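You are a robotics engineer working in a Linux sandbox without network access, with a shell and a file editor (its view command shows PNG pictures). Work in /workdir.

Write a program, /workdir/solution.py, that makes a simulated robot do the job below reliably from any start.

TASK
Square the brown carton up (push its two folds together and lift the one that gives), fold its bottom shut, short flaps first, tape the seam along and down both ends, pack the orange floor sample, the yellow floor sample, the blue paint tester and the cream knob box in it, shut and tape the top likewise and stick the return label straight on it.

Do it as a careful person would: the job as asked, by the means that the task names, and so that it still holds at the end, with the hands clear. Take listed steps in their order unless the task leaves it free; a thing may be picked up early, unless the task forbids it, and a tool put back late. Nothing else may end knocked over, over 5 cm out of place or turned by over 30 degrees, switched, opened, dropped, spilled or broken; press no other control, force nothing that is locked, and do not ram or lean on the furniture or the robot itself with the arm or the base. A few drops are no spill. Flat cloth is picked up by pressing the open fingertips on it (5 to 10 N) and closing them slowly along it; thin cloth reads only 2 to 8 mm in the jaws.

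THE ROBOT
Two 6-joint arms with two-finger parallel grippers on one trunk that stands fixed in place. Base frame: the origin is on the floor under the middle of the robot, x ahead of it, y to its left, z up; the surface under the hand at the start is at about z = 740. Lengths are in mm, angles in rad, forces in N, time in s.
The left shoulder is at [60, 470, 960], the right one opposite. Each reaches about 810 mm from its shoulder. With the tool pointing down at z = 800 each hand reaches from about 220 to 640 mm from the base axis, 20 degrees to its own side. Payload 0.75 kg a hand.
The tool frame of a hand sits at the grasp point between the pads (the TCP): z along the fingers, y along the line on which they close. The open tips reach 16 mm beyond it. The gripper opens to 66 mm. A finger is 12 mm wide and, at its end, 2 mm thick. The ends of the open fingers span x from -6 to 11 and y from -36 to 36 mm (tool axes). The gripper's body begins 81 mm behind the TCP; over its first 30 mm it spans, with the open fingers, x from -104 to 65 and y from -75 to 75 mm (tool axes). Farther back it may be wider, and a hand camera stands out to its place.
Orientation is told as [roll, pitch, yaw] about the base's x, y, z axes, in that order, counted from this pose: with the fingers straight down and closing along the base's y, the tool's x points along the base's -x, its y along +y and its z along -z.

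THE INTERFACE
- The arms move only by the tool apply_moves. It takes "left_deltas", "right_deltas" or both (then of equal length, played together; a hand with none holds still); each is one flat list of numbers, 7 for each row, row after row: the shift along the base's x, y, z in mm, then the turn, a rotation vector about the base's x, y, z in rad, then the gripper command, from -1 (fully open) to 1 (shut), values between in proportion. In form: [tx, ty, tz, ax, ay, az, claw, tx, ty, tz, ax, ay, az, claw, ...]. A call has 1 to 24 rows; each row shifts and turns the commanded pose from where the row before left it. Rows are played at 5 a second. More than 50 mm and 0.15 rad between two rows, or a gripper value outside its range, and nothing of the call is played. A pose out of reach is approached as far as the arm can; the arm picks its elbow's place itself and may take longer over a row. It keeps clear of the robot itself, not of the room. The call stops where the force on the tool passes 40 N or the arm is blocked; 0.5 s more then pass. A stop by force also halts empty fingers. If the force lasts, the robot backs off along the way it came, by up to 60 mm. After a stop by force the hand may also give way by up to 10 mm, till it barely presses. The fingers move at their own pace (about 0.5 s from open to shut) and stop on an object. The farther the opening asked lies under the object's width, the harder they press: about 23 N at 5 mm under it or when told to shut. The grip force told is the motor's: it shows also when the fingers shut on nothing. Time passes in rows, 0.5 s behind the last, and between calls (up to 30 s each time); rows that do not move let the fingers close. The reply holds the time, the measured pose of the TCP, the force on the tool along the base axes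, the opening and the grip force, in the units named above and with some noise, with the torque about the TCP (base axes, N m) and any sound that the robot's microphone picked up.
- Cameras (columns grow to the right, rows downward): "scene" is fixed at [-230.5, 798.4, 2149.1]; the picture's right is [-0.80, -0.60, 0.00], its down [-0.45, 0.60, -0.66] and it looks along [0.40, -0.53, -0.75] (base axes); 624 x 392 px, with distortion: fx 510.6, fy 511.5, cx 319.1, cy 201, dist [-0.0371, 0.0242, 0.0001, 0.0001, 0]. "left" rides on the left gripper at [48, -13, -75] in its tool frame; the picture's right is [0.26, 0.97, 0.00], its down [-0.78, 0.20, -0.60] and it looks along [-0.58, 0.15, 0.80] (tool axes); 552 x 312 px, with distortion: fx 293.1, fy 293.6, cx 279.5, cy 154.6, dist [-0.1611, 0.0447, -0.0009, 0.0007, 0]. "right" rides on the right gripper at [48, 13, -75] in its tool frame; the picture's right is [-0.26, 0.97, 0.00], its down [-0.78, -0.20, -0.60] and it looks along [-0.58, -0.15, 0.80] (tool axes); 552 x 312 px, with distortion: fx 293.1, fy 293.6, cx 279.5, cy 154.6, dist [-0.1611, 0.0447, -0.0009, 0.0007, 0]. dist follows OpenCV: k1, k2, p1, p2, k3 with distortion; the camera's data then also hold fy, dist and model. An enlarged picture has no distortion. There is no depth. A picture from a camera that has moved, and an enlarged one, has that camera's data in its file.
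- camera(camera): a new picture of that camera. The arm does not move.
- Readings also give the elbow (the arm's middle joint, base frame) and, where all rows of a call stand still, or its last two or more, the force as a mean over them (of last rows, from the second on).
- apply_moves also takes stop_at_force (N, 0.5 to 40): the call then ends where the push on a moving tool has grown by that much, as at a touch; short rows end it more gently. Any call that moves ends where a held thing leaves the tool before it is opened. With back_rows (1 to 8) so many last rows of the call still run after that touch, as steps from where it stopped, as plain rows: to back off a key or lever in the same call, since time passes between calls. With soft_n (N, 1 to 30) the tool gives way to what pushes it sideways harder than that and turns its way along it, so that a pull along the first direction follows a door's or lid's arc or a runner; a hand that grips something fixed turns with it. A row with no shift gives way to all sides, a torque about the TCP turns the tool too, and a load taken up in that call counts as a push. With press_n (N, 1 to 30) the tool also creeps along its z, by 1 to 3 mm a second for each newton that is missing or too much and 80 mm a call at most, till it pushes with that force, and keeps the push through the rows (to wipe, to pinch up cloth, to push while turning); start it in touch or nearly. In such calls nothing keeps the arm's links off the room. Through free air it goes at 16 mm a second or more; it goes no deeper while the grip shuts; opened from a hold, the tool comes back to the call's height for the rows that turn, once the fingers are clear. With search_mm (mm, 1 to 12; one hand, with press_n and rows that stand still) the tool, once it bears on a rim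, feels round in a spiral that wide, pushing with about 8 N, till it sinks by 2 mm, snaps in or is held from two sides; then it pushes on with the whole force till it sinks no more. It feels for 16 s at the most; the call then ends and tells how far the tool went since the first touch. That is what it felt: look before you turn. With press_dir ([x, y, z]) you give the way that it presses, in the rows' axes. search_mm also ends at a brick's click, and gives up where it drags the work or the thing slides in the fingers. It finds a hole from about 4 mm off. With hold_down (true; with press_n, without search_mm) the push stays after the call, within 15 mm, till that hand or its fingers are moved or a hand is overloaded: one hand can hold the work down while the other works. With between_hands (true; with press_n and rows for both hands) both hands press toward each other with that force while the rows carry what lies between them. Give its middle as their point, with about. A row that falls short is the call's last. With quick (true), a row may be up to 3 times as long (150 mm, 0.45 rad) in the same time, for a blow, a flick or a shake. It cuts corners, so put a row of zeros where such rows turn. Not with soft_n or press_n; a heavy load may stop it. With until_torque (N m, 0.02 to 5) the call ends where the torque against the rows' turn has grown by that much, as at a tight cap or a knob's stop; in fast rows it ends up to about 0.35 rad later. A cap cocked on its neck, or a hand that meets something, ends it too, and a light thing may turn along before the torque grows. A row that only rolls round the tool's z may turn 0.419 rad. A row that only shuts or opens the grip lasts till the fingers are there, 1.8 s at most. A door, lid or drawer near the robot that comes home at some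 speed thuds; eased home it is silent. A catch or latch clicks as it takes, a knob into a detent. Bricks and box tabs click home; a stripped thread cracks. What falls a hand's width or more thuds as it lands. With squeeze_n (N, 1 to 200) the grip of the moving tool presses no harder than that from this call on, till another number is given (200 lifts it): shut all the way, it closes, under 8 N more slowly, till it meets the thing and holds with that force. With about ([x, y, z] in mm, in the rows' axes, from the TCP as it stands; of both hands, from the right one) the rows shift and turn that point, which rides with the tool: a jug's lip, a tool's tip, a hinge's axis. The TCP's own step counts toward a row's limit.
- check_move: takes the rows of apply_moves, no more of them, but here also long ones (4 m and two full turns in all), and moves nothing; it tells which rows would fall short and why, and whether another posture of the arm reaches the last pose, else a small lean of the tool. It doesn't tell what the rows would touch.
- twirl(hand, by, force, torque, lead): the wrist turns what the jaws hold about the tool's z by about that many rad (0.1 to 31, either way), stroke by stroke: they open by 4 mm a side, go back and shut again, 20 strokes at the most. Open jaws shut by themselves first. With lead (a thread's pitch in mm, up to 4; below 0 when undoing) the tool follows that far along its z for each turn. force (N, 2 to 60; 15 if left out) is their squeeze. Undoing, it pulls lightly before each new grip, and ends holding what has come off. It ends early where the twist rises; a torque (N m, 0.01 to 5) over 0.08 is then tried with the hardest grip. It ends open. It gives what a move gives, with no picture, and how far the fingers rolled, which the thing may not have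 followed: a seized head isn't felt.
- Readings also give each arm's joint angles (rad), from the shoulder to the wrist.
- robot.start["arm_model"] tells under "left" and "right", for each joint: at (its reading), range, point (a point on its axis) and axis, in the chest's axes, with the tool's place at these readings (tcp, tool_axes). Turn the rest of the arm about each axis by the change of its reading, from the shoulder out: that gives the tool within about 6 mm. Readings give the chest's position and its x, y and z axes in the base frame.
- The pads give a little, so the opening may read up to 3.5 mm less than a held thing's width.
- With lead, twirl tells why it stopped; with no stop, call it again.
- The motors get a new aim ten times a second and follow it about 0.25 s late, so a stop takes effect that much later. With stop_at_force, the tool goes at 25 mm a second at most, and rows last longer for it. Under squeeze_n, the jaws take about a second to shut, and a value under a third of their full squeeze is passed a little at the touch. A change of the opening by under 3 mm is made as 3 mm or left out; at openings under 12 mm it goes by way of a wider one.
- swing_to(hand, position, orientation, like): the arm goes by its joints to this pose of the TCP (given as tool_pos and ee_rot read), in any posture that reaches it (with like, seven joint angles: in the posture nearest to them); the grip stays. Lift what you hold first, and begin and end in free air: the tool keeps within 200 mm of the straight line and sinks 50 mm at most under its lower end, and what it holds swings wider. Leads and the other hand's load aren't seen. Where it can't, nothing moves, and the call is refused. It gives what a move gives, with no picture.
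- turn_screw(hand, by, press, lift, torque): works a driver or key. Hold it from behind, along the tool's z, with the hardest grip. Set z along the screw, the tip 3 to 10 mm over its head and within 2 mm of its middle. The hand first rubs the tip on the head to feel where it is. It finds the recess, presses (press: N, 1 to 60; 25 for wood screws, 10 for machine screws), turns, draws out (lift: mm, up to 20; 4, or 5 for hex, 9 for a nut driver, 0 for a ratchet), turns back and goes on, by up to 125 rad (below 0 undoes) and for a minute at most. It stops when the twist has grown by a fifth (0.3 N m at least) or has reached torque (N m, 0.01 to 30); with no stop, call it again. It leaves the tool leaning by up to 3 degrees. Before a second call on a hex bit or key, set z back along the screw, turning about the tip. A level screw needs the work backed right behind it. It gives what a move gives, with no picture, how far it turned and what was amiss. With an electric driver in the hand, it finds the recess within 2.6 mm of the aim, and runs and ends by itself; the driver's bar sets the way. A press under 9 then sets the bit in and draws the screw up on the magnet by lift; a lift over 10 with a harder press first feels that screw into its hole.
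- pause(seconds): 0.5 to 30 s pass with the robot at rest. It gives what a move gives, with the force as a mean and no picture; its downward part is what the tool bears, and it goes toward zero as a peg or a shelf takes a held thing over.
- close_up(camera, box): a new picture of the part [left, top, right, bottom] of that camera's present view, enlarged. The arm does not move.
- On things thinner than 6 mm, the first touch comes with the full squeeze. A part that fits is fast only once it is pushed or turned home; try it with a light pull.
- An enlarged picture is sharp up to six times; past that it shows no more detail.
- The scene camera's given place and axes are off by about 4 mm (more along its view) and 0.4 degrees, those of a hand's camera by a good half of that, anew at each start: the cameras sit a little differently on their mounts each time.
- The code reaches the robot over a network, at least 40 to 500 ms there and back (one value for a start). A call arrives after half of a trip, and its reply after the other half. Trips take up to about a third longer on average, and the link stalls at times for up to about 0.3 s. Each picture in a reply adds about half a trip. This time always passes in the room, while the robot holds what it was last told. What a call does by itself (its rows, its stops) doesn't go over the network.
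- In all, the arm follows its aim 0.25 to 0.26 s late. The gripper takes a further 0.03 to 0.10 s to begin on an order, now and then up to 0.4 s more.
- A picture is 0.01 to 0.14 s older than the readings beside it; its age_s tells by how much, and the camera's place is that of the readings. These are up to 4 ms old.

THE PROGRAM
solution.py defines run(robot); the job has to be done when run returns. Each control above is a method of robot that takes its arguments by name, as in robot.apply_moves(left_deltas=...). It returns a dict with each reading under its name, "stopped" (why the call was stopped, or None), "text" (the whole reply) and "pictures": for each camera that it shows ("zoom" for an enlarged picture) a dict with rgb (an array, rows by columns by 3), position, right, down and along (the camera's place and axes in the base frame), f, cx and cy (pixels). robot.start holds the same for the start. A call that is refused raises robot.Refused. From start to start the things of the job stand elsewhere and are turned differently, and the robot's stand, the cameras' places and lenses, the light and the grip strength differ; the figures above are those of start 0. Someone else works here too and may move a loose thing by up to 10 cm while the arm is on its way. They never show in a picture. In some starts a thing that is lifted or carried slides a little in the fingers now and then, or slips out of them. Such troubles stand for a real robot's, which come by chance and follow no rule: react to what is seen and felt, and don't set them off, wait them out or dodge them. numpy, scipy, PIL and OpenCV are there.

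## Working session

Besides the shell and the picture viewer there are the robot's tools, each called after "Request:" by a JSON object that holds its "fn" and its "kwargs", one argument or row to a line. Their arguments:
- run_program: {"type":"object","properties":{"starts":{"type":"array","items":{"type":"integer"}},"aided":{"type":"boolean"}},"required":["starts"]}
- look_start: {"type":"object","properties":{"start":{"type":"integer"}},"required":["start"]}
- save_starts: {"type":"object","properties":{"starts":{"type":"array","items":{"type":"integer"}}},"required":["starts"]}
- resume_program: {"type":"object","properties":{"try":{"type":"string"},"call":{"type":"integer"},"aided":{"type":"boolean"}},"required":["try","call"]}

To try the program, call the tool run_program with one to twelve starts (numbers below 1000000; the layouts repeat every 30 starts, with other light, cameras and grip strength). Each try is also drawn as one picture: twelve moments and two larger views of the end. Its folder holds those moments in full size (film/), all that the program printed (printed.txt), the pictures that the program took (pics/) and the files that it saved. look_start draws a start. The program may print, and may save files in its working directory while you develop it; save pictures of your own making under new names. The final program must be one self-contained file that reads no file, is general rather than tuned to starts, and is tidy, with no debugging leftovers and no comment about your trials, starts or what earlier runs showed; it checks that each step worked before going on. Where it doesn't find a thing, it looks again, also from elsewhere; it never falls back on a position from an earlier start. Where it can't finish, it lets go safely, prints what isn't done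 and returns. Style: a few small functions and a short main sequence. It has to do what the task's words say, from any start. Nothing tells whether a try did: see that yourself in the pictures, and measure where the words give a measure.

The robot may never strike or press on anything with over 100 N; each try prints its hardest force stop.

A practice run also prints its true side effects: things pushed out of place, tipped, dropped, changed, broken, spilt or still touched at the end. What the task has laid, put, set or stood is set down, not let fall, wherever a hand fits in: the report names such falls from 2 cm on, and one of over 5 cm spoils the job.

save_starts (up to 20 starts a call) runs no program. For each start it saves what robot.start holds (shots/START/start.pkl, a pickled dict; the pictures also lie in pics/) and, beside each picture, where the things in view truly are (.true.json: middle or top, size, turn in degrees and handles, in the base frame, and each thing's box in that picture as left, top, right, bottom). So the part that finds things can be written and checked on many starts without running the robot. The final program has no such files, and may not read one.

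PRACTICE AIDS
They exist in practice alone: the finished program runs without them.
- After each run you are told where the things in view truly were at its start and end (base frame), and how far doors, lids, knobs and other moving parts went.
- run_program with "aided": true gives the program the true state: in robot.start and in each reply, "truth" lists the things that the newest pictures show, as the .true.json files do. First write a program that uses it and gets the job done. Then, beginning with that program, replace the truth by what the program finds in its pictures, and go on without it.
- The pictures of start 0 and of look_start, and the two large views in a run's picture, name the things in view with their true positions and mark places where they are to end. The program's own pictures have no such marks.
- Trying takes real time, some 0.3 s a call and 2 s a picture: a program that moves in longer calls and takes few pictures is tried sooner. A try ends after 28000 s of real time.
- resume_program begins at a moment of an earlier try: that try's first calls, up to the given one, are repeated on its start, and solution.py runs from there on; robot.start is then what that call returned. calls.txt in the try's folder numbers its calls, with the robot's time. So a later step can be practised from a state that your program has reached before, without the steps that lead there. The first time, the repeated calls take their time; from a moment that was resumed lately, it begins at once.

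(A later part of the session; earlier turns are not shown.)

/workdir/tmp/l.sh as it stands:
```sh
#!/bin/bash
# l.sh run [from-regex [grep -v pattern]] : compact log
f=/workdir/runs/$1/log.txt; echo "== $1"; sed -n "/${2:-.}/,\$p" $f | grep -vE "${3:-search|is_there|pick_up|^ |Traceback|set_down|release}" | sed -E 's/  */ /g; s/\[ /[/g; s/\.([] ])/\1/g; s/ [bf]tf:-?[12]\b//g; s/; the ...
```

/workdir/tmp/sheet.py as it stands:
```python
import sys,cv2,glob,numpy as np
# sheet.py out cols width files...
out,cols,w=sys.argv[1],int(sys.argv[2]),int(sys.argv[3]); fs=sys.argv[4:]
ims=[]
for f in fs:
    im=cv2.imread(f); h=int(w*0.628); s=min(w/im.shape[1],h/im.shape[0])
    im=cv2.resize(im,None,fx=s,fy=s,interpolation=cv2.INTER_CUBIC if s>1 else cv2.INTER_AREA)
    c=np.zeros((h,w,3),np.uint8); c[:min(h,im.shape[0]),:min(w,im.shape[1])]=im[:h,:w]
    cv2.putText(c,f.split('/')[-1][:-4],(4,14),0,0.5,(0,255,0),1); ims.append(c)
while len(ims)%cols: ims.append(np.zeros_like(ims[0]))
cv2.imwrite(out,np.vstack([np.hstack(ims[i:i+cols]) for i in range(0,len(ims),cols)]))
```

```bash
cd /workdir; W=260 tmp/l.sh 096_start1 "checkpoint 5" | head -30; W=260 tmp/l.sh 096_start7 "checkpoint 9" | head -20; cat harness.py | head -150
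```

```text
== 096_start1
248/610 == checkpoint 5 after fold the short bottom flaps 
270/656 fold_long_flaps l err[-3 0 -0] w65 r err[-1 -1 -4] w28 | [324 -140 871] -45.0/90 bbf:91 fbf:90 lbf:95 lw:90 rbf:96
274/664 watch_carton fit 0.92 [391 -80 46 89 90 96 90 96] | [324 -139 871] -45.0/90 bbf:91 fbf:91 lbf:95 lw:90 rbf:96
291/694 measure_gun droop 23 grip 27.4 21.7 true 23
296/704 measure_gun droop 23 grip 27.5 21.7 true 24
304/714 measure_gun droop 23 grip 27.3 21.7 true 23
312/726 measure_gun droop 44 grip 27.5 21.7 true 44
320/736 measure_gun droop 43 grip 26.7 21.7 true 43
328/747 measure_gun droop 35 grip 26.3 21.7 true 34
331/756 roll [-125 -24] read [0 -125 -30] [6 -12 -6] w21.7 rip
332/757 roll [-125 -4] read [-1 -123 -12] [1 -7 -9] w22.0
333/759 roll [-125 15] read [4 -89 20] [2 -2 -6] w21.8 rip
335/768 roll [-89 60] read [1 -90 54] [2 -2 -8] w21.8
339/778 ~ heard: snap ['draw_off:1595', 'play:655']
348/799 put_gun_back l err[-1 -1 2] w66 r err[-0 -0 -1] w48 | [324 -137 871] -45.0/90 bbf:91 fbf:91 lbf:95 lw:90 rbf:96
354/816 let_go
358/823 watch_carton fit 0.92 [390 -77 46 89 90 96 90 96] | [324 -137 871] -45.0/90 bbf:91 fbf:91 lbf:95 lw:90 rbf:95
370/860 tape_shows ###.............
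377/880 watch_carton fit 0.83 [390 -78 46 89 88 96 55 96] | [324 -137 871] -45.0/90 bbf:91 fbf:91 lbf:95 lw:90 rbf:95
383/898 fold_long_flaps TROUBLE the fingers lost the long flaps
393/922 let_go
397/930 watch_carton fit 0.79 [393 -82 49 89 88 96 55 96] | [329 -144 871] -42.0/90 bbf:90 fbf:87 lbf:95 lw:89 rbf:95
411/974 tape_shows ##..............
424/1012 watch_carton fit 0.72 [393 -82 49 89 88 96 55 96] | [329 -144 871] -42.0/90 bbf:90 fbf:87 lbf:95 lw:89 rbf:95
424/1012 STOP in shut and tape the bottom Trouble('the carton is not as expected') 
433/1043 let_go
== 096_start7
536/1188 == checkpoint 9 after fold the short top flaps o[55 1 17]/0/0 y[4 2 17]/-1/0 k[-54 6 26]/-3/0 p[16 3 48]/-53/0
557/1234 fold_long_flaps l err[-3 -0 -3] w66 r err[2 3 0] w28 | [448 -23 792] -49.0/90 bbf:90 btf:90 fbf:90 ftf:90 lbf:90 ltf:94 lw:90 rbf:90 rtf:93
561/1241 watch_carton fit 0.78 [385 -82 41 90 90 95 90 96] | [448 -23 792] -49.0/90 bbf:90 btf:90 fbf:90 ftf:90 lbf:90 ltf:94 lw:90 rbf:90 rtf:93
579/1271 measure_gun droop 20 grip 32.9 21.6 true 21
584/1281 measure_gun droop 21 grip 32.7 21.6 true 21
592/1290 measure_gun droop 32 grip 32.2 21.6 true 33
595/1297 roll [-125 -24] read [-1 -127 -29] [4 -10 -8] w21.6 rip
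596/1299 roll [-125 -4] read [-3 -126 -15] [0 -5 -9] w21.9
597/1301 roll [-125 15] read [-0 -93 20] [3 -1 -7] w21.9 rip
599/1309 roll [-93 60] read [0 -95 55] [1 -1 -7] w21.6
603/1319 ~ heard: snap ['draw_off:1595', 'play:655']
612/1338 put_gun_back l err[1 1 2] w66 r err[-1 -3 -1] w48 | [448 -22 792] -49.0/90 bbf:90 btf:90 fbf:90 ftf:90 lbf:90 ltf:94 lw:90 rbf:90 rtf:93
619/1355 let_go
623/1362 watch_carton fit 0.89 [385 -81 40 90 90 95 90 96] | [448 -22 792] -49.0/90 bbf:90 btf:90 fbf:90 ftf:90 lbf:90 ltf:94 lw:90 rbf:90 rtf:93
634/1392 tape_shows ####............
644/1412 watch_carton fit 0.78 [384 -80 40 90 86 95 77 96] | [448 -22 792] -49.0/90 bbf:90 btf:90 fbf:90 ftf:90 lbf:90 ltf:94 lw:90 rbf:90 rtf:93
650/1442 !! stopped in row 1 (right hand): the arm was blocked (hand on something outside) ['settle:677', 'play:655']
650/1442 fold_long_flaps TROUBLE a move was stopped (stopped in row 1 (right hand): the arm was blocked (hand on something outside))
661/1465 let_go
# ================================================================ practice harness (not part of the final program)
import pickle, os, glob, sys, time, traceback
np.set_printoptions(precision=0, suppress=True, linewidth=200)
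NAMES = {'label': 'return label', 'tape gun': 'red tape gun', 'orange sample': 'orange floor sample', 'yellow sample': 'yellow floor sample',
         'knob box': 'cream knob box', 'paint tester': 'blue paint tester'}
LOG = open('log.txt', 'w', buffering=1)
SPY = CELL = None
def log(*a): print('%d/%.0f' % (SPY.calls, SPY.t), *a, file=LOG)


class Spy:
    def __init__(s, robot):
        s.robot, s.start, s.T, s.calls, s.t = robot, robot.start, {}, 0, robot.start.get('time_s', 0)
        s.Refused = robot.Refused; s.note(robot.start)

    def note(s, r):
        s.now = {t['name']: t for t in r.get('truth', [])}; s.T.update(s.now); s.t = r.get('time_s', s.t); return r

    def __getattr__(s, name):
        def call(**k):
            s.calls += 1; r = s.note(getattr(s.robot, name)(**k))
            if r.get('stopped'): log('!!', r['stopped'][:150], where())
            for line in r.get('text', '').split('\n'):
                if 'heard' in line and 'rip' not in line or 'out of reach' in line: log('  ~', line[:150], where())
            return r
        return call


def where():
    return [f'{f.name}:{f.lineno}' for f in traceback.extract_stack() if f.filename == __file__ and f.lineno < FIRST_LINE and f.name not in ('move', 'go', 'until', 'run')][-2:]
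FIRST_LINE = open(__file__).read().split('# =========')[0].count('\n')


def state():
    c = SPY.T.get('brown carton', {})
    return '%s %s/%s ' % (np.array(c.get('centre', [])), c.get('yaw'), c.get('tilt')) + ' '.join(
        '%s:%.0f' % (''.join(w[0] for w in n[13:].split()), t['now']) for n, t in sorted(SPY.T.items()) if 'now' in t and abs(t['now']) > 0.9 and 'back wall' not in n and 'right wall' not in n)


def true_values(th):
    t = SPY.T.get(NAMES[th.name])
    if not t: return np.zeros(3)
    P = on_table(*t['centre'][:2], t['yaw'] + 90 * (th.name == 'label')) @ (shift(38, 10) if 'gun' in th.name else np.eye(4))
    return np.r_[P[:2, 3], yaw_of(P)]


def miss(th):
    e = th.values[:3] - true_values(th); e[2] = (e[2] + 90) % 180 - 90 if th.turning else 0
    return e


def true_droop():
    g = SPY.T.get('red tape gun')
    if not g: return ''
    d = np.array(g['centre']) - g['handles'][0]; d = CELL.right.pose()[:3, :3].T @ d; return 'true %.0f' % np.degrees(np.arctan2(d[2], d[0]))


def hands():
    return ' '.join('%s err%s w%.0f' % (a.hand[0], (a.pose() - a.goal)[:3, 3], a.width()) for a in CELL.arms)


def traced(name, tell):
    f = globals()[name]
    def g(*a, **k):
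        try: r = f(*a, **k)
        except Trouble as e: log(name, 'TROUBLE', e); raise
        log(name, *tell(r, *a)); return r
    g.__name__ = name; globals()[name] = g


def shot(tag, *cams):
    """extra pictures, kept with their calibrated poses"""
    c = CELL.carton; box = corners(np.array([c.pose() @ upright(0, 0, 330, 440, 0, 300)]))
    views = [CELL.scene_view(box) if cam == 'scene' else CELL.hand_view(getattr(CELL, cam)) for cam in cams]
    for cam, v in zip(cams, views): cv2.imwrite('%03d_%s_%s.jpg' % (SPY.calls, tag, cam), v.rgb[:, :, ::-1])
    return views


def keep(name, views, **more):
    pickle.dump(([{k: v for k, v in view.__dict__.items() if k not in ('slopes', 'arm')} for view in views], dict(SPY.T), more), open(name + '.pkl', 'wb'))


_locate = locate
def locate(views, thing, *a, **k):
    before = thing.values.copy(); fit = _locate(views, thing, *a, **k); locate.fit, locate.values = fit, thing.values
    if isinstance(thing, (Carton, HeldGun)) and SPY and SPY.t > 150:
        keep('%03d_%s' % (SPY.calls, type(thing).__name__), views, a=a[:3], before=before, values=thing.values, base=thing.base, fit=fit,
             pitch=getattr(thing, 'pitch', 0), sealed=getattr(thing, 'sealed', 0), others=CELL.solids([thing]))
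    return fit


traced('watch_carton', lambda r, cell, *a: ('fit %.2f' % locate.fit, cell.carton.values, '|', state()))
traced('is_there', lambda r, cell, th, *a: (th.name, 'fit %.2f' % locate.fit, th.values, 'miss', miss(th)))
traced('pick_up', lambda r, cell, arm, th, *a: (th.name, hands()))
traced('set_down', lambda r, cell, arm, v: (v,))
traced('search', lambda r, cell, th, *a: (th.name, th.values, 'miss', miss(th)))
traced('survey', lambda r, cell: (cell.errors[:2].round(1).tolist(), cell.carton.values[:3], *[miss(th) for th in cell.things[1:]]))
traced('measure_gun', lambda r, cell: ('droop %.0f' % r, 'grip %.1f' % cell.reply['right_grip_force'], cell.right.width(), true_droop()))
traced('tape_shows', lambda r, cell, *a: (''.join('.#'[int(x)] for x in r),))
traced('label_shows', lambda r, cell: (r, 'fit %.2f' % locate.fit, locate.values, SPY.T['return label'] if SPY.T else ''))
traced('release', lambda r, cell, arm, *a: ((arm.pose() - arm.goal)[:3, 3],))
traced('let_go', lambda r, cell: ())
_refine = refine
def refine(*a, **k):
    refine.last = _refine(*a, **k); return refine.last
traced('check_grasp', lambda r, cell, arm: ('fit %.2f' % refine.last[1], refine.last[0]))


def contents():
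    c = SPY.T.get('brown carton')
    if not c: return ''
    P = inverse(on_table(*c['centre'][:2], c['yaw'] + 90) @ shift(-81.5))
    return ' '.join('%s%s/%.0f/%s' % (n[0], apply(P, SPY.T[NAMES[n]]['centre']), (SPY.T[NAMES[n]]['yaw'] - c['yaw'] + 90) % 180 - 90, SPY.T[NAMES[n]].get('tilt')) for n in LANES)
traced('draw_near', lambda r, cell, arm, th: (th.name, th.values))
for _name in 'raise_flap lift_wall stand_up fold_short_flaps fold_long_flaps end_tape lay_down stow stick_label put_gun_back slide'.split():
    traced(_name, lambda r, cell, *a, n=_name: (shot(n, 'scene') and '', r if r is not None else '', hands(), '|', state()))


ROLLS = 1
_go = Cell.go
def go(cell, arm, *poses, **k):
    r = _go(cell, arm, *poses, **k)
    if ROLLS and arm.load is cell.gun and k.get('push') is not None:
        heard = [l[7:] for l in cell.reply['text'].split('\n') if l.startswith('heard')]; rim = inverse(rim_frame(cell.carton)); true = ''
        for cam in ('right', 'scene') if ROLLS > 1 else ():
            SPY.camera(camera=cam); g = SPY.now.get('red tape gun')
            if g:
                c = np.array(g['centre']); d = c - g['handles'][0]; d /= np.linalg.norm(d); z = (arm.pose() @ inverse(arm.grasp))[:3, 2]; z = z - d * (z @ d)
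                true = apply(rim @ pose_of(c, np.column_stack([d, np.cross(z, d), z])) @ turn('z', -10.3), [141, -49.5, 0]); break
        if ROLLS > 1 and len(true):
            c = apply(rim, SPY.T['brown carton']['centre']); true = true - [c[0] - 81.5 * np.sign(c[0]), c[1], 0]
        log('  roll', apply(rim @ arm.goal @ inverse(arm.grasp), ROLLER)[1:], 'read', apply(rim @ arm.pose() @ inverse(arm.grasp), ROLLER), true, np.array(cell.reply['right_force']) @ rim[:3, :3].T, 'w%.1f' % arm.width(), *heard)
    return r
Cell.go = go


TRACE = open('trace.txt', 'w', buffering=1)
_move = Cell.move
def move(cell, paths, **k):
    try: return _move(cell, paths, **k)
    finally: print(SPY.calls, where(), *['%s err%s w%.1f F%s q%s' % (a.hand[0], (a.pose() - a.goal)[:3, 3], a.width(), np.array(cell.reply[a.hand + '_force']), a.joints()) for a in paths], '|', state(), file=TRACE)
Cell.move = move


def checkpoint(number):
    CELL.take(SPY.pause(seconds=0.5))
    plain = lambda o, *no: {k: v for k, v in o.__dict__.items() if k not in no}
    pickle.dump(dict(cell=plain(CELL, 'robot', 'reply', 'arms', 'left', 'right', 'carton', 'things', 'scene', 'label', 'gun', 'goods'), scene=plain(CELL.scene),
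                     arms=[plain(a, 'reading', 'outline', 'load') for a in CELL.arms], calls=SPY.calls, number=number, T=SPY.T, loads=[a.load and a.load.name for a in CELL.arms],
                     things=[(plain(t, 'boxes'), t in CELL.things) for t in (CELL.carton, CELL.label, CELL.gun, *CELL.goods)]), open('ckpt_%s.pkl' % number, 'wb'))
```

```bash
cd /workdir; for r in 096_start0 096_start10 096_start4; do W=150 tmp/l.sh $r "checkpoint 9" "search|is_there|pick_up|Traceback|set_down|release|watch|put_gun|let_go" | head -32; done
```

```text
== 096_start0
524/1258 == checkpoint 9 after fold the short top flaps o[53 2 17]/0/0 y[-4 6 17]/1/0 k[-55 4 26]/0/0 p[16 2 48]/-87/0
546/1311 fold_long_flaps l err[-3 -0 -2] w65 r err[-4 5 -3] w27 | [447 -31 792] -50.0/90 bbf:90 btf:90 fbf:90 ftf:90 lbf:90 ltf:95 lw:90 rbf:90 rtf:93
566/1349 measure_gun droop 59 grip 23.6 22.0 true 57
571/1360 measure_gun droop 58 grip 22.9 22.0 true 58
579/1371 measure_gun droop 32 grip 22.8 22.0 true 32
582/1380 roll [-125 -24] read [-2 -125 -30] [4 -11 -7] w23.0 rip
583/1382 roll [-125 4] read [-3 -122 -5] [1 -4 -10] w23.8 rip
584/1384 roll [-125 27] read [-2 -122 19] [1 -5 -9] w23.8 rip
585/1387 roll [-124 29] read [0 -122 28] [6 -6 -5] w22.0
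586/1391 roll [-102 30] read [-1 -94 30] [7 -2 -5] w22.0
587/1394 roll [-102 19] read [-3 -102 21] [3 -2 6] w22.0 rip
588/1400 roll [15 19] read [0 12 22] [-4 -2 8] w22.0 rip, rip, rip, rip
591/1410 roll [85 19] read [0 78 24] [-3 -4 9] w22.0 rip, rip, rip
594/1416 roll [106 19] read [-2 95 21] [-3 -4 7] w22.3
595/1419 roll [124 19] read [-5 112 17] [-5 -6 3] w22.3 rip
596/1423 roll [141 3] read [-0 135 2] [-6 -9 -3] w22.0
597/1425 roll [141 -1] read [0 135 -1] [1 1 -1] w22.0
598/1426 roll [133 1] read [-0 123 -6] [7 13 -7] w22.3
599/1427 roll [129 5] read [0 120 -3] [8 13 -7] w22.7
600/1429 roll [125 9] read [1 116 1] [8 14 -7] w23.0
601/1431 roll [122 -11] read [-1 115 -12] [1 7 -3] w23.4
602/1432 roll [118 -6] read [-0 112 -12] [7 13 -7] w23.8
603/1434 roll [115 -8] read [-0 111 -15] [7 14 -6] w23.8 snap, rip
604/1434 end_tape l err[5 5 2] w0 r err[1 -0 -9] w24 | [448 -32 792] -50.0/90 bbf:90 btf:90 fbf:90 ftf:91 lbf:90 ltf:96 lw:90 rbf:90 rtf:96
605/1440 ~ heard: snap ['draw_off:1591', 'play:655']
606/1441 roll [185 50] read [2 178 41] [8 6 -4] w22.3
630/1507 tape_shows ##############..
653/1552 measure_gun droop 62 grip 23.2 22.0 true 57
658/1564 measure_gun droop 57 grip 22.6 22.0 true 57
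666/1575 measure_gun droop 33 grip 23.1 22.0 true 33
669/1584 roll [-125 -24] read [-0 -126 -31] [4 -10 -7] w23.0 rip, snap, rip
== 096_start10
491/1079 == checkpoint 9 after fold the short top flaps o[53 10 17]/0/0 y[2 6 17]/-1/0 k[-54 7 26]/0/0 p[13 7 48]/-78/0
512/1125 fold_long_flaps l err[-7 -1 -3] w65 r err[2 1 -1] w28 | [453 -31 792] -49.0/90 bbf:90 btf:90 fbf:90 ftf:90 lbf:90 ltf:94 lw:92 rbf:90 rtf:92
534/1162 measure_gun droop 35 grip 32.9 21.6 true 33
539/1172 measure_gun droop 32 grip 33.2 21.6 true 33
542/1179 roll [-125 -24] read [-3 -127 -31] [4 -11 -7] w21.6 rip
543/1180 roll [-125 -4] read [-4 -125 -16] [0 -5 -9] w21.9 rip
544/1182 roll [-125 15] read [-4 -125 5] [1 -7 -9] w21.9 rip
545/1185 roll [-124 29] read [2 -124 27] [7 -6 -6] w21.9 rip
546/1189 roll [-102 31] read [0 -97 29] [7 -4 -5] w21.6
547/1191 roll [-102 19] read [-4 -103 18] [2 -2 5] w21.6
548/1197 roll [15 19] read [-1 10 17] [-4 -3 6] w21.6 rip, rip, rip
551/1206 roll [85 19] read [-3 81 17] [-4 -3 6] w21.6 rip, rip
554/1211 roll [106 19] read [-4 99 16] [-2 -3 2] w21.6 rip
555/1214 roll [124 19] read [-6 114 14] [-5 -5 1] w21.6
556/1218 roll [141 3] read [-1 135 4] [-7 -8 -4] w21.6
557/1219 roll [141 0] read [-0 135 0] [-1 -1 -2] w21.6
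558/1220 roll [133 1] read [-2 126 -6] [7 13 -7] w21.9
559/1221 roll [129 5] read [-2 124 -3] [7 14 -6] w21.9 rip
560/1223 roll [126 -19] read [0 123 -19] [1 5 -2] w21.9 rip
561/1224 roll [123 -26] read [-0 123 -25] [0 6 -1] w21.9
562/1224 end_tape l err[-0 5 0] w0 r err[-1 1 -1] w22 | [454 -31 792] -49.0/90 bbf:90 btf:90 fbf:90 ftf:90 lbf:90 ltf:94 lw:92 rbf:90 rtf:92
564/1232 ~ heard: snap ['draw_off:1591', 'play:655']
564/1232 roll [185 50] read [-1 178 41] [8 7 -4] w21.9 snap
592/1309 tape_shows ..##############
620/1365 measure_gun droop 27 grip 32.7 21.6 true 26
625/1375 measure_gun droop 26 grip 32.9 21.6 true 26
633/1383 measure_gun droop 31 grip 32.5 21.6 true 31
636/1390 roll [-125 -24] read [-2 -129 -30] [4 -11 -7] w21.6 rip
637/1391 roll [-125 -4] read [-4 -126 -17] [0 -7 -10] w21.9
638/1393 roll [-125 15] read [-4 -125 4] [1 -8 -9] w22.1 rip
639/1396 roll [-124 29] read [1 -123 28] [6 -6 -7] w21.9 rip
== 096_start4
541/1141 == checkpoint 9 after fold the short top flaps o[55 4 17]/0/0 y[4 5 17]/-1/180 k[-50 5 26]/0/0 p[17 5 48]/-67/0
562/1188 fold_long_flaps l err[-3 2 -3] w66 r err[-2 3 -1] w28 | [447 -31 792] -49.0/90 bbf:90 btf:90 fbf:90 ftf:90 lbf:90 ltf:94 lw:92 rbf:90 rtf:94
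583/1220 measure_gun droop 20 grip 27.8 21.8 true 20
588/1230 measure_gun droop 30 grip 28.1 21.8 true 30
596/1238 measure_gun droop 30 grip 27.6 21.8 true 30
604/1248 measure_gun droop 33 grip 27.7 21.8 true 33
607/1255 roll [-125 -24] read [-2 -128 -28] [5 -13 -8] w21.8 rip
608/1256 roll [-125 -4] read [-4 -125 -15] [0 -7 -9] w22.2
609/1258 roll [-125 16] read [-2 -125 8] [0 -6 -9] w22.2 rip
610/1261 roll [-124 29] read [4 -123 29] [6 -5 -8] w21.8 rip
611/1265 roll [-102 29] read [-1 -95 26] [5 -3 -6] w21.8
612/1268 roll [-102 18] read [-2 -101 16] [4 -2 3] w21.8
613/1273 roll [15 19] read [-1 11 17] [-5 -2 5] w21.8 rip, rip, rip, rip
616/1282 roll [85 18] read [-1 81 18] [-4 -5 6] w21.8 rip, rip
619/1288 roll [106 18] read [-3 99 18] [-4 -5 5] w21.8 rip
620/1290 roll [124 18] read [-2 110 17] [-5 -6 1] w21.8
621/1294 roll [141 3] read [1 136 4] [-7 -9 -3] w21.8
622/1295 roll [141 -0] read [2 137 1] [1 1 -1] w21.8
623/1297 roll [133 1] read [3 124 -6] [6 13 -7] w21.8
624/1298 roll [129 1] read [2 123 -5] [8 14 -7] w21.8
625/1299 roll [125 1] read [1 121 -6] [7 13 -7] w21.8 rip
626/1301 roll [122 -23] read [2 119 -21] [0 6 -2] w22.2 rip
627/1302 roll [119 -25] read [1 116 -26] [4 9 -4] w22.6 rip
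628/1302 end_tape l err[-0 5 1] w0 r err[1 -1 -2] w23 | [448 -32 792] -49.0/90 bbf:90 btf:90 fbf:90 ftf:90 lbf:90 ltf:94 lw:92 rbf:90 rtf:94
630/1309 ~ heard: snap ['draw_off:1591', 'play:655']
630/1309 roll [185 50] read [1 179 41] [7 6 -4] w21.8 snap
651/1365 tape_shows ################
652/1366 == checkpoint 10 after shut and tape the top 
661/1387 slide l err[-1 -0 -3] w0 r err[-3 1 -6] w0 | [475 26 792] -73.0/90 bbf:90 btf:90 fbf:90 ftf:90 lbf:90 ltf:94 lw:92 rbf:90 rtf:94
704/1481 stick_label l err[1 -2 0] w48 r err[-1 -2 2] w14 | [475 27 792] -73.0/90 bbf:90 btf:90 fbf:90 ftf:90 lbf:90 ltf:94 lw:92 rbf:90 rtf:94
709/1495 label_shows True fit 0.91 [-39 3 88] {'name': 'return label', 'centre': [356.0, -3.0, 845.0], 'size': [76.0, 114.0, 0.0], 'yaw': 15.0, 'tilt'
```

```bash
cd /workdir; for r in runs/095_* runs/096_*; do echo $(basename $r); grep -E "roll \[-125 +(-24|-?[0-9]|1[0-7])\.?\]|roll \[-125\. +-?[0-9]+\.\]" $r/log.txt | sed -E 's/  */ /g; s/\[ /[/g; s/\.([] ])/\1/g; s/^[0-9]+\/[0-9]+ roll //; s/read //; s/\[-125 /[/' | awk '{printf "%s | ", $0; if (NR%3==0) print ""}'; echo; done | cut -c1-200
```

```text
095_start0
[-25] [-1 -124 -30] [4 -11 -7] w23.0 rip | [-4] [-2 -119 -14] [0 -5 -9] w23.8 | [14] [-3 -118 4] [1 -6 -9] w24.1 rip | 
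[-25] [-1 -123 -34] [4 -9 -7] w23.8 rip | [-4] [-1 -119 -17] [2 -5 -9] w24.1 | [14] [-0 -119 2] [-0 -5 -9] w24.5 rip | 
[-25] [-1 -125 -32] [5 -11 -7] w23.0 rip | [-4] [-4 -119 -15] [1 -6 -9] w24.1 | [14] [-3 -118 3] [1 -6 -9] w24.5 rip | 

095_start1

095_start11
[-25] [-1 -125 -30] [4 -12 -7] w21.8 rip | [-4] [-2 -119 -15] [1 -7 -9] w22.8 | [14] [-1 -119 5] [1 -7 -9] w22.8 rip | 
[-25] [-2 -124 -28] [4 -10 -8] w21.8 rip | [-4] [-6 -120 -14] [0 -5 -10] w22.2 | [14] [-1 -114 18] [1 -5 -7] w22.2 rip | 
[-25] [-5 -124 -30] [4 -11 -8] w21.8 rip | [-4] [-8 -120 -16] [2 -7 -10] w22.2 | [14] [-4 -120 3] [-0 -5 -10] w22.5 rip | 

095_start3

095_start4
[-25] [-1 -127 -31] [5 -12 -6] w21.8 rip | [-4] [-2 -123 -16] [1 -7 -10] w22.2 | [14] [-2 -123 3] [1 -6 -9] w22.2 rip | 
[-25] [-2 -127 -32] [4 -10 -8] w21.8 rip | [-4] [-5 -123 -17] [4 -9 -10] w22.2 | [14] [-5 -122 1] [-1 -6 -10] w22.6 rip | 
[-25] [-3 -125 -32] [2 -9 -7] w21.8 rip | [-4] [-7 -122 -17] [2 -8 -9] w22.2 | [14] [-4 -121 2] [-1 -6 -9] w22.2 rip | 
[-25] [-3 -125 -33] [3 -10 -9] w21.8 rip | [-4] [-4 -122 -16] [3 -10 -10] w22.2 | [14] [-4 -121 3] [1 -8 -9] w22.2 rip | 

095_start5
[-25] [-0 -125 -31] [6 -12 -5] w21.8 rip | [-4] [-0 -121 -11] [1 -6 -10] w22.4 | [14] [-0 -121 7] [0 -7 -8] w22.4 rip | 
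[-25] [-3 -126 -32] [4 -10 -7] w21.8 rip | [-4] [-5 -123 -16] [-0 -7 -10] w22.2 | [14] [-2 -123 2] [1 -6 -10] w22.4 rip | 

095_start6
[-25] [-1 -127 -32] [5 -12 -8] w21.8 rip | [-4] [-3 -126 -17] [2 -8 -9] w21.8 | [14] [-2 -125 2] [1 -9 -10] w21.8 rip | 

095_start7
[-25] [-1 -128 -32] [6 -12 -7] w21.6 rip | [-4] [-3 -126 -16] [0 -6 -9] w21.9 rip | [14] [-3 -126 2] [1 -7 -9] w21.9 rip | 
[-25] [-4 -127 -32] [5 -13 -8] w21.6 rip | [-4] [-6 -125 -20] [3 -9 -9] w21.9 | [14] [-5 -125 1] [1 -6 -10] w21.9 rip | 
[-25] [-3 -127 -34] [4 -11 -8] w21.6 rip | [-4] [-5 -126 -20] [5 -11 -10] w21.9 | [14] [-4 -125 0] [-0 -5 -9] w21.9 rip | 

096_start0
[-24] [-0 -127 -29] [5 -13 -6] w22.3 rip | [-2] [-1 -121 -9] [1 -6 -8] w23.4 rip | [24] [-1 -121 16] [1 -5 -8] w23.4 rip | 
[-24] [-2 -125 -30] [4 -11 -7] w23.0 rip | [4] [-3 -122 -5] [1 -4 -10] w23.8 rip | [27] [-2 -122 19] [1 -5 -9] w23.8 rip | 
[-24] [-0 -126 -31] [4 -10 -7] w23.0 rip, snap, rip | [4] [0 -123 -6] [3 -7 -9] w23.8 snap, rip | [27] [-1 -123 15] [2 -5 -10] w23.8 rip | 
[-24] [-4 -125 -28] [5 -11 -7] w23.0 rip, snap, rip | [4] [-4 -124 -3] [1 -6 -10] w23.8 snap, rip | [27] [-4 -124 19] [0 -5 -8] w23.8 rip | 

096_start1
[-24] [0 -125 -30] [6 -12 -6] w21.7 rip | [-4] [-1 -123 -12] [1 -7 -9] w22.0 | [15] [4 -89 20] [2 -2 -6] w21.8 rip | 

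096_start10
[-24] [-0 -128 -30] [6 -13 -6] w21.6 rip | [-4] [-2 -125 -15] [0 -6 -9] w21.9 rip | [15] [-2 -124 5] [1 -6 -10] w21.9 rip | 
[-24] [-3 -127 -31] [4 -11 -7] w21.6 rip | [-4] [-4 -125 -16] [0 -5 -9] w21.9 rip | [15] [-4 -125 5] [1 -7 -9] w21.9 rip | 
[-24] [-2 -129 -30] [4 -11 -7] w21.6 rip | [-4] [-4 -126 -17] [0 -7 -10] w21.9 | [15] [-4 -125 4] [1 -8 -9] w22.1 rip | 
[-24] [-3 -129 -30] [3 -11 -7] w21.6 rip | [-4] [-5 -126 -14] [0 -7 -10] w21.9 | [15] [-5 -126 5] [0 -7 -9] w21.9 rip | 

096_start3
[-24] [-1 -127 -31] [5 -12 -7] w21.7 rip | [-4] [-2 -125 -15] [2 -7 -8] w21.7 | [13] [-0 -125 4] [1 -7 -8] w21.7 rip | 
[-24] [-2 -126 -30] [1 -9 -7] w21.7 rip | [-4] [-4 -124 -14] [2 -8 -10] w22.0 | [15] [-2 -90 20] [3 -2 -7] w21.7 rip | 

096_start4
[-24] [1 -127 -28] [5 -12 -6] w21.8 rip | [-4] [-0 -123 -13] [1 -6 -10] w22.2 | [16] [-0 -122 9] [0 -6 -9] w22.6 rip | 
[-24] [-2 -128 -28] [5 -13 -8] w21.8 rip | [-4] [-4 -125 -15] [0 -7 -9] w22.2 | [16] [-2 -125 8] [0 -6 -9] w22.2 rip | 

096_start6
[-24] [-1 -128 -30] [5 -14 -6] w21.8 rip | [-4] [-3 -126 -15] [1 -7 -9] w21.8 | [13] [-2 -125 4] [2 -8 -8] w21.8 rip | 
[-24] [-3 -125 -28] [5 -12 -8] w21.8 rip | [-4] [-5 -125 -12] [1 -7 -10] w21.8 rip | [13] [-4 -92 16] [2 -1 -9] w21.8 rip | 

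096_start7
[-24] [-0 -128 -30] [5 -12 -6] w21.6 rip | [-4] [-0 -127 -14] [1 -7 -10] w21.9 | [15] [4 -102 22] [2 -2 -6] w21.9 rip | 
[-24] [-1 -127 -29] [4 -10 -8] w21.6 rip | [-4] [-3 -126 -15] [0 -5 -9] w21.9 | [15] [-0 -93 20] [3 -1 -7] w21.9 rip | 

096_start8
[-24] [-1 -128 -31] [5 -13 -6] w21.6 rip | [-4] [-2 -124 -16] [1 -7 -9] w22.1 | [17] [-2 -123 5] [2 -7 -8] w22.1 rip | 
[-24] [-3 -128 -29] [4 -12 -7] w21.6 rip | [-4] [-5 -125 -16] [-0 -7 -8] w21.8 | [15] [-3 -125 4] [2 -6 -10] w22.1 rip | 
```

```bash
cd /workdir; ls runs/096_start10 | tr '\n' ' '; ls runs/096_start10/pics | tail -60 | tr '\n' ' '; sed -n 150,200p harness.py
```

```text
143_Carton.pkl 153_slide_scene.jpg 157_Carton.pkl 174_raise_flap_scene.jpg 178_Carton.pkl 199_lift_wall_scene.jpg 205_Carton.pkl 220_stand_up_scene.jpg 224_Carton.pkl 233_fold_short_flaps_scene.jpg 237_Carton.pkl 257_fold_long_flaps_scene.jpg 261_Carton.pkl 305_end_tape_scene.jpg 318_put_gun_back_scene.jpg 324_Carton.pkl 341_lay_down_scene.jpg 345_Carton.pkl 358_stand_up_scene.jpg 362_Carton.pkl 387_stow_scene.jpg 391_Carton.pkl 415_stow_scene.jpg 419_Carton.pkl 445_stow_scene.jpg 449_Carton.pkl 473_stow_scene.jpg 477_Carton.pkl 486_fold_short_flaps_scene.jpg 490_Carton.pkl 512_fold_long_flaps_scene.jpg 516_Carton.pkl 562_end_tape_scene.jpg 575_put_gun_back_scene.jpg 581_Carton.pkl 597_Carton.pkl 601_Carton.pkl 657_end_tape_scene.jpg 670_put_gun_back_scene.jpg 676_Carton.pkl 690_Carton.pkl 694_Carton.pkl 741_end_tape_scene.jpg 754_put_gun_back_scene.jpg 760_Carton.pkl 770_stop_scene.jpg calls.txt ckpt_1.pkl ckpt_2.pkl ckpt_3.pkl ckpt_4.pkl ckpt_5.pkl ckpt_6.pkl ckpt_7.pkl ckpt_8.pkl ckpt_9.pkl film film.png log.txt pics printed.txt solution.py trace.txt 692_right.json 692_right.png 717_zoom.json 717_zoom.png 731_zoom.json 731_zoom.png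 733_left.json 733_left.png 737_right.json 737_right.png 739_left.json 739_left.png 742_right.json 742_right.png 744_left.json 744_left.png 746_right.json 746_right.png 749_left.json 749_left.png 751_right.json 751_right.png 754_right.json 754_right.png 755_zoom.json 755_zoom.png 759_right.json 759_right.png 763_right.json 763_right.png 772_zoom.json 772_zoom.png 773_left.json 773_left.png 774_right.json 774_right.png 777_zoom.json 777_zoom.png 778_left.json 778_left.png 779_right.json 779_right.png 804_zoom.json 804_zoom.png 817_zoom.json 817_zoom.png 819_left.json 819_left.png 823_right.json 823_right.png 825_left.json 825_left.png 828_right.json 828_right.png 830_left.json 830_left.png 832_right.json 832_right.png 833_zoom.json 833_zoom.png                      things=[(plain(t, 'boxes'), t in CELL.things) for t in (CELL.carton, CELL.label, CELL.gun, *CELL.goods)]), open('ckpt_%s.pkl' % number, 'wb'))
    log('== checkpoint', number, 'after', STEPS[number - 1][0] if isinstance(number, int) else '', contents() if number in (8, 9) and SPY.T else '')


def restore(path):
    d = pickle.load(open(path, 'rb')); cell = Cell.__new__(Cell); cell.__dict__.update(d['cell']); cell.robot, cell.reply = SPY, SPY.start
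    cell.scene = View.__new__(View); cell.scene.__dict__.update(d['scene']); cell.arms = cell.left, cell.right = [Arm.__new__(Arm) for _ in HANDS]
    for a, v in zip(cell.arms, d['arms']):
        a.__dict__.update(v); a.reading, a.load = SPY.start, None; a.outline = Outline(a.solids(a.joints(), OPEN), 20)
    things = cell.carton, cell.label, cell.gun, *cell.goods = [Carton(), *make_things()]
    for t, (v, _) in zip(things, d['things']): t.values, t.base = v['values'], v['base']
    cell.carton.pitch, cell.carton.sealed = d['things'][0][0]['pitch'], d['things'][0][0]['sealed']
    cell.droop = getattr(cell, 'droop', 0); cell.gun_width = getattr(cell, 'gun_width', 22); cell.things = [t for t, (_, on) in zip(things, d['things']) if on]; SPY.calls, SPY.T = d['calls'], d['T']
    for a, name in zip(cell.arms, d.get('loads', ())): a.load = next((t for t in things if t.name == name), None)
    return cell, d['number']


def snap_before(name):
    f = globals()[name]
    def g(*a, **k):
        checkpoint(name + str(SPY.calls)); return f(*a, **k)
    g.__name__ = name; globals()[name] = g


def begin(robot):
    """resumes from the checkpoint whose time matches"""
    global SPY, CELL
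    import resource, signal
    try: resource.setrlimit(resource.RLIMIT_CPU, (700, 710)); signal.alarm(4000)
    except Exception as e: print('no watchdog', e)
    SPY = Spy(robot)
    CELL, first = restore(RESUME) if SPY.t > 1 else (Cell(SPY), 0)
    return CELL, first


RESUME, LAST = None, 99
def run(robot):
    cell, first = begin(robot)
    for number in range(first, min(len(STEPS), LAST)):
        try:
            STEPS[number][1](cell); checkpoint(number + 1)
        except Exception as e:
            log('STOP in', STEPS[number][0], repr(e), '' if isinstance(e, Trouble) else traceback.format_exc()[-700:]); print('STOP in', STEPS[number][0], e)
            try: shot('stop', 'scene'); let_go(cell)
            except Exception: log(traceback.format_exc())
            return
    print('done')
```

```bash
cd /workdir; P=runs/096_start10/pics; python3 tmp/sheet.py tmp/a.png 2 1100 $P/825_left.png $P/828_right.png $P/830_left.png $P/832_right.png; P=runs/096_start0/pics; ls $P | tail -7 | tr '\n' ' '
```

```text
865_right.png 867_left.json 867_left.png 869_right.json 869_right.png 870_zoom.json 870_zoom.png 
```

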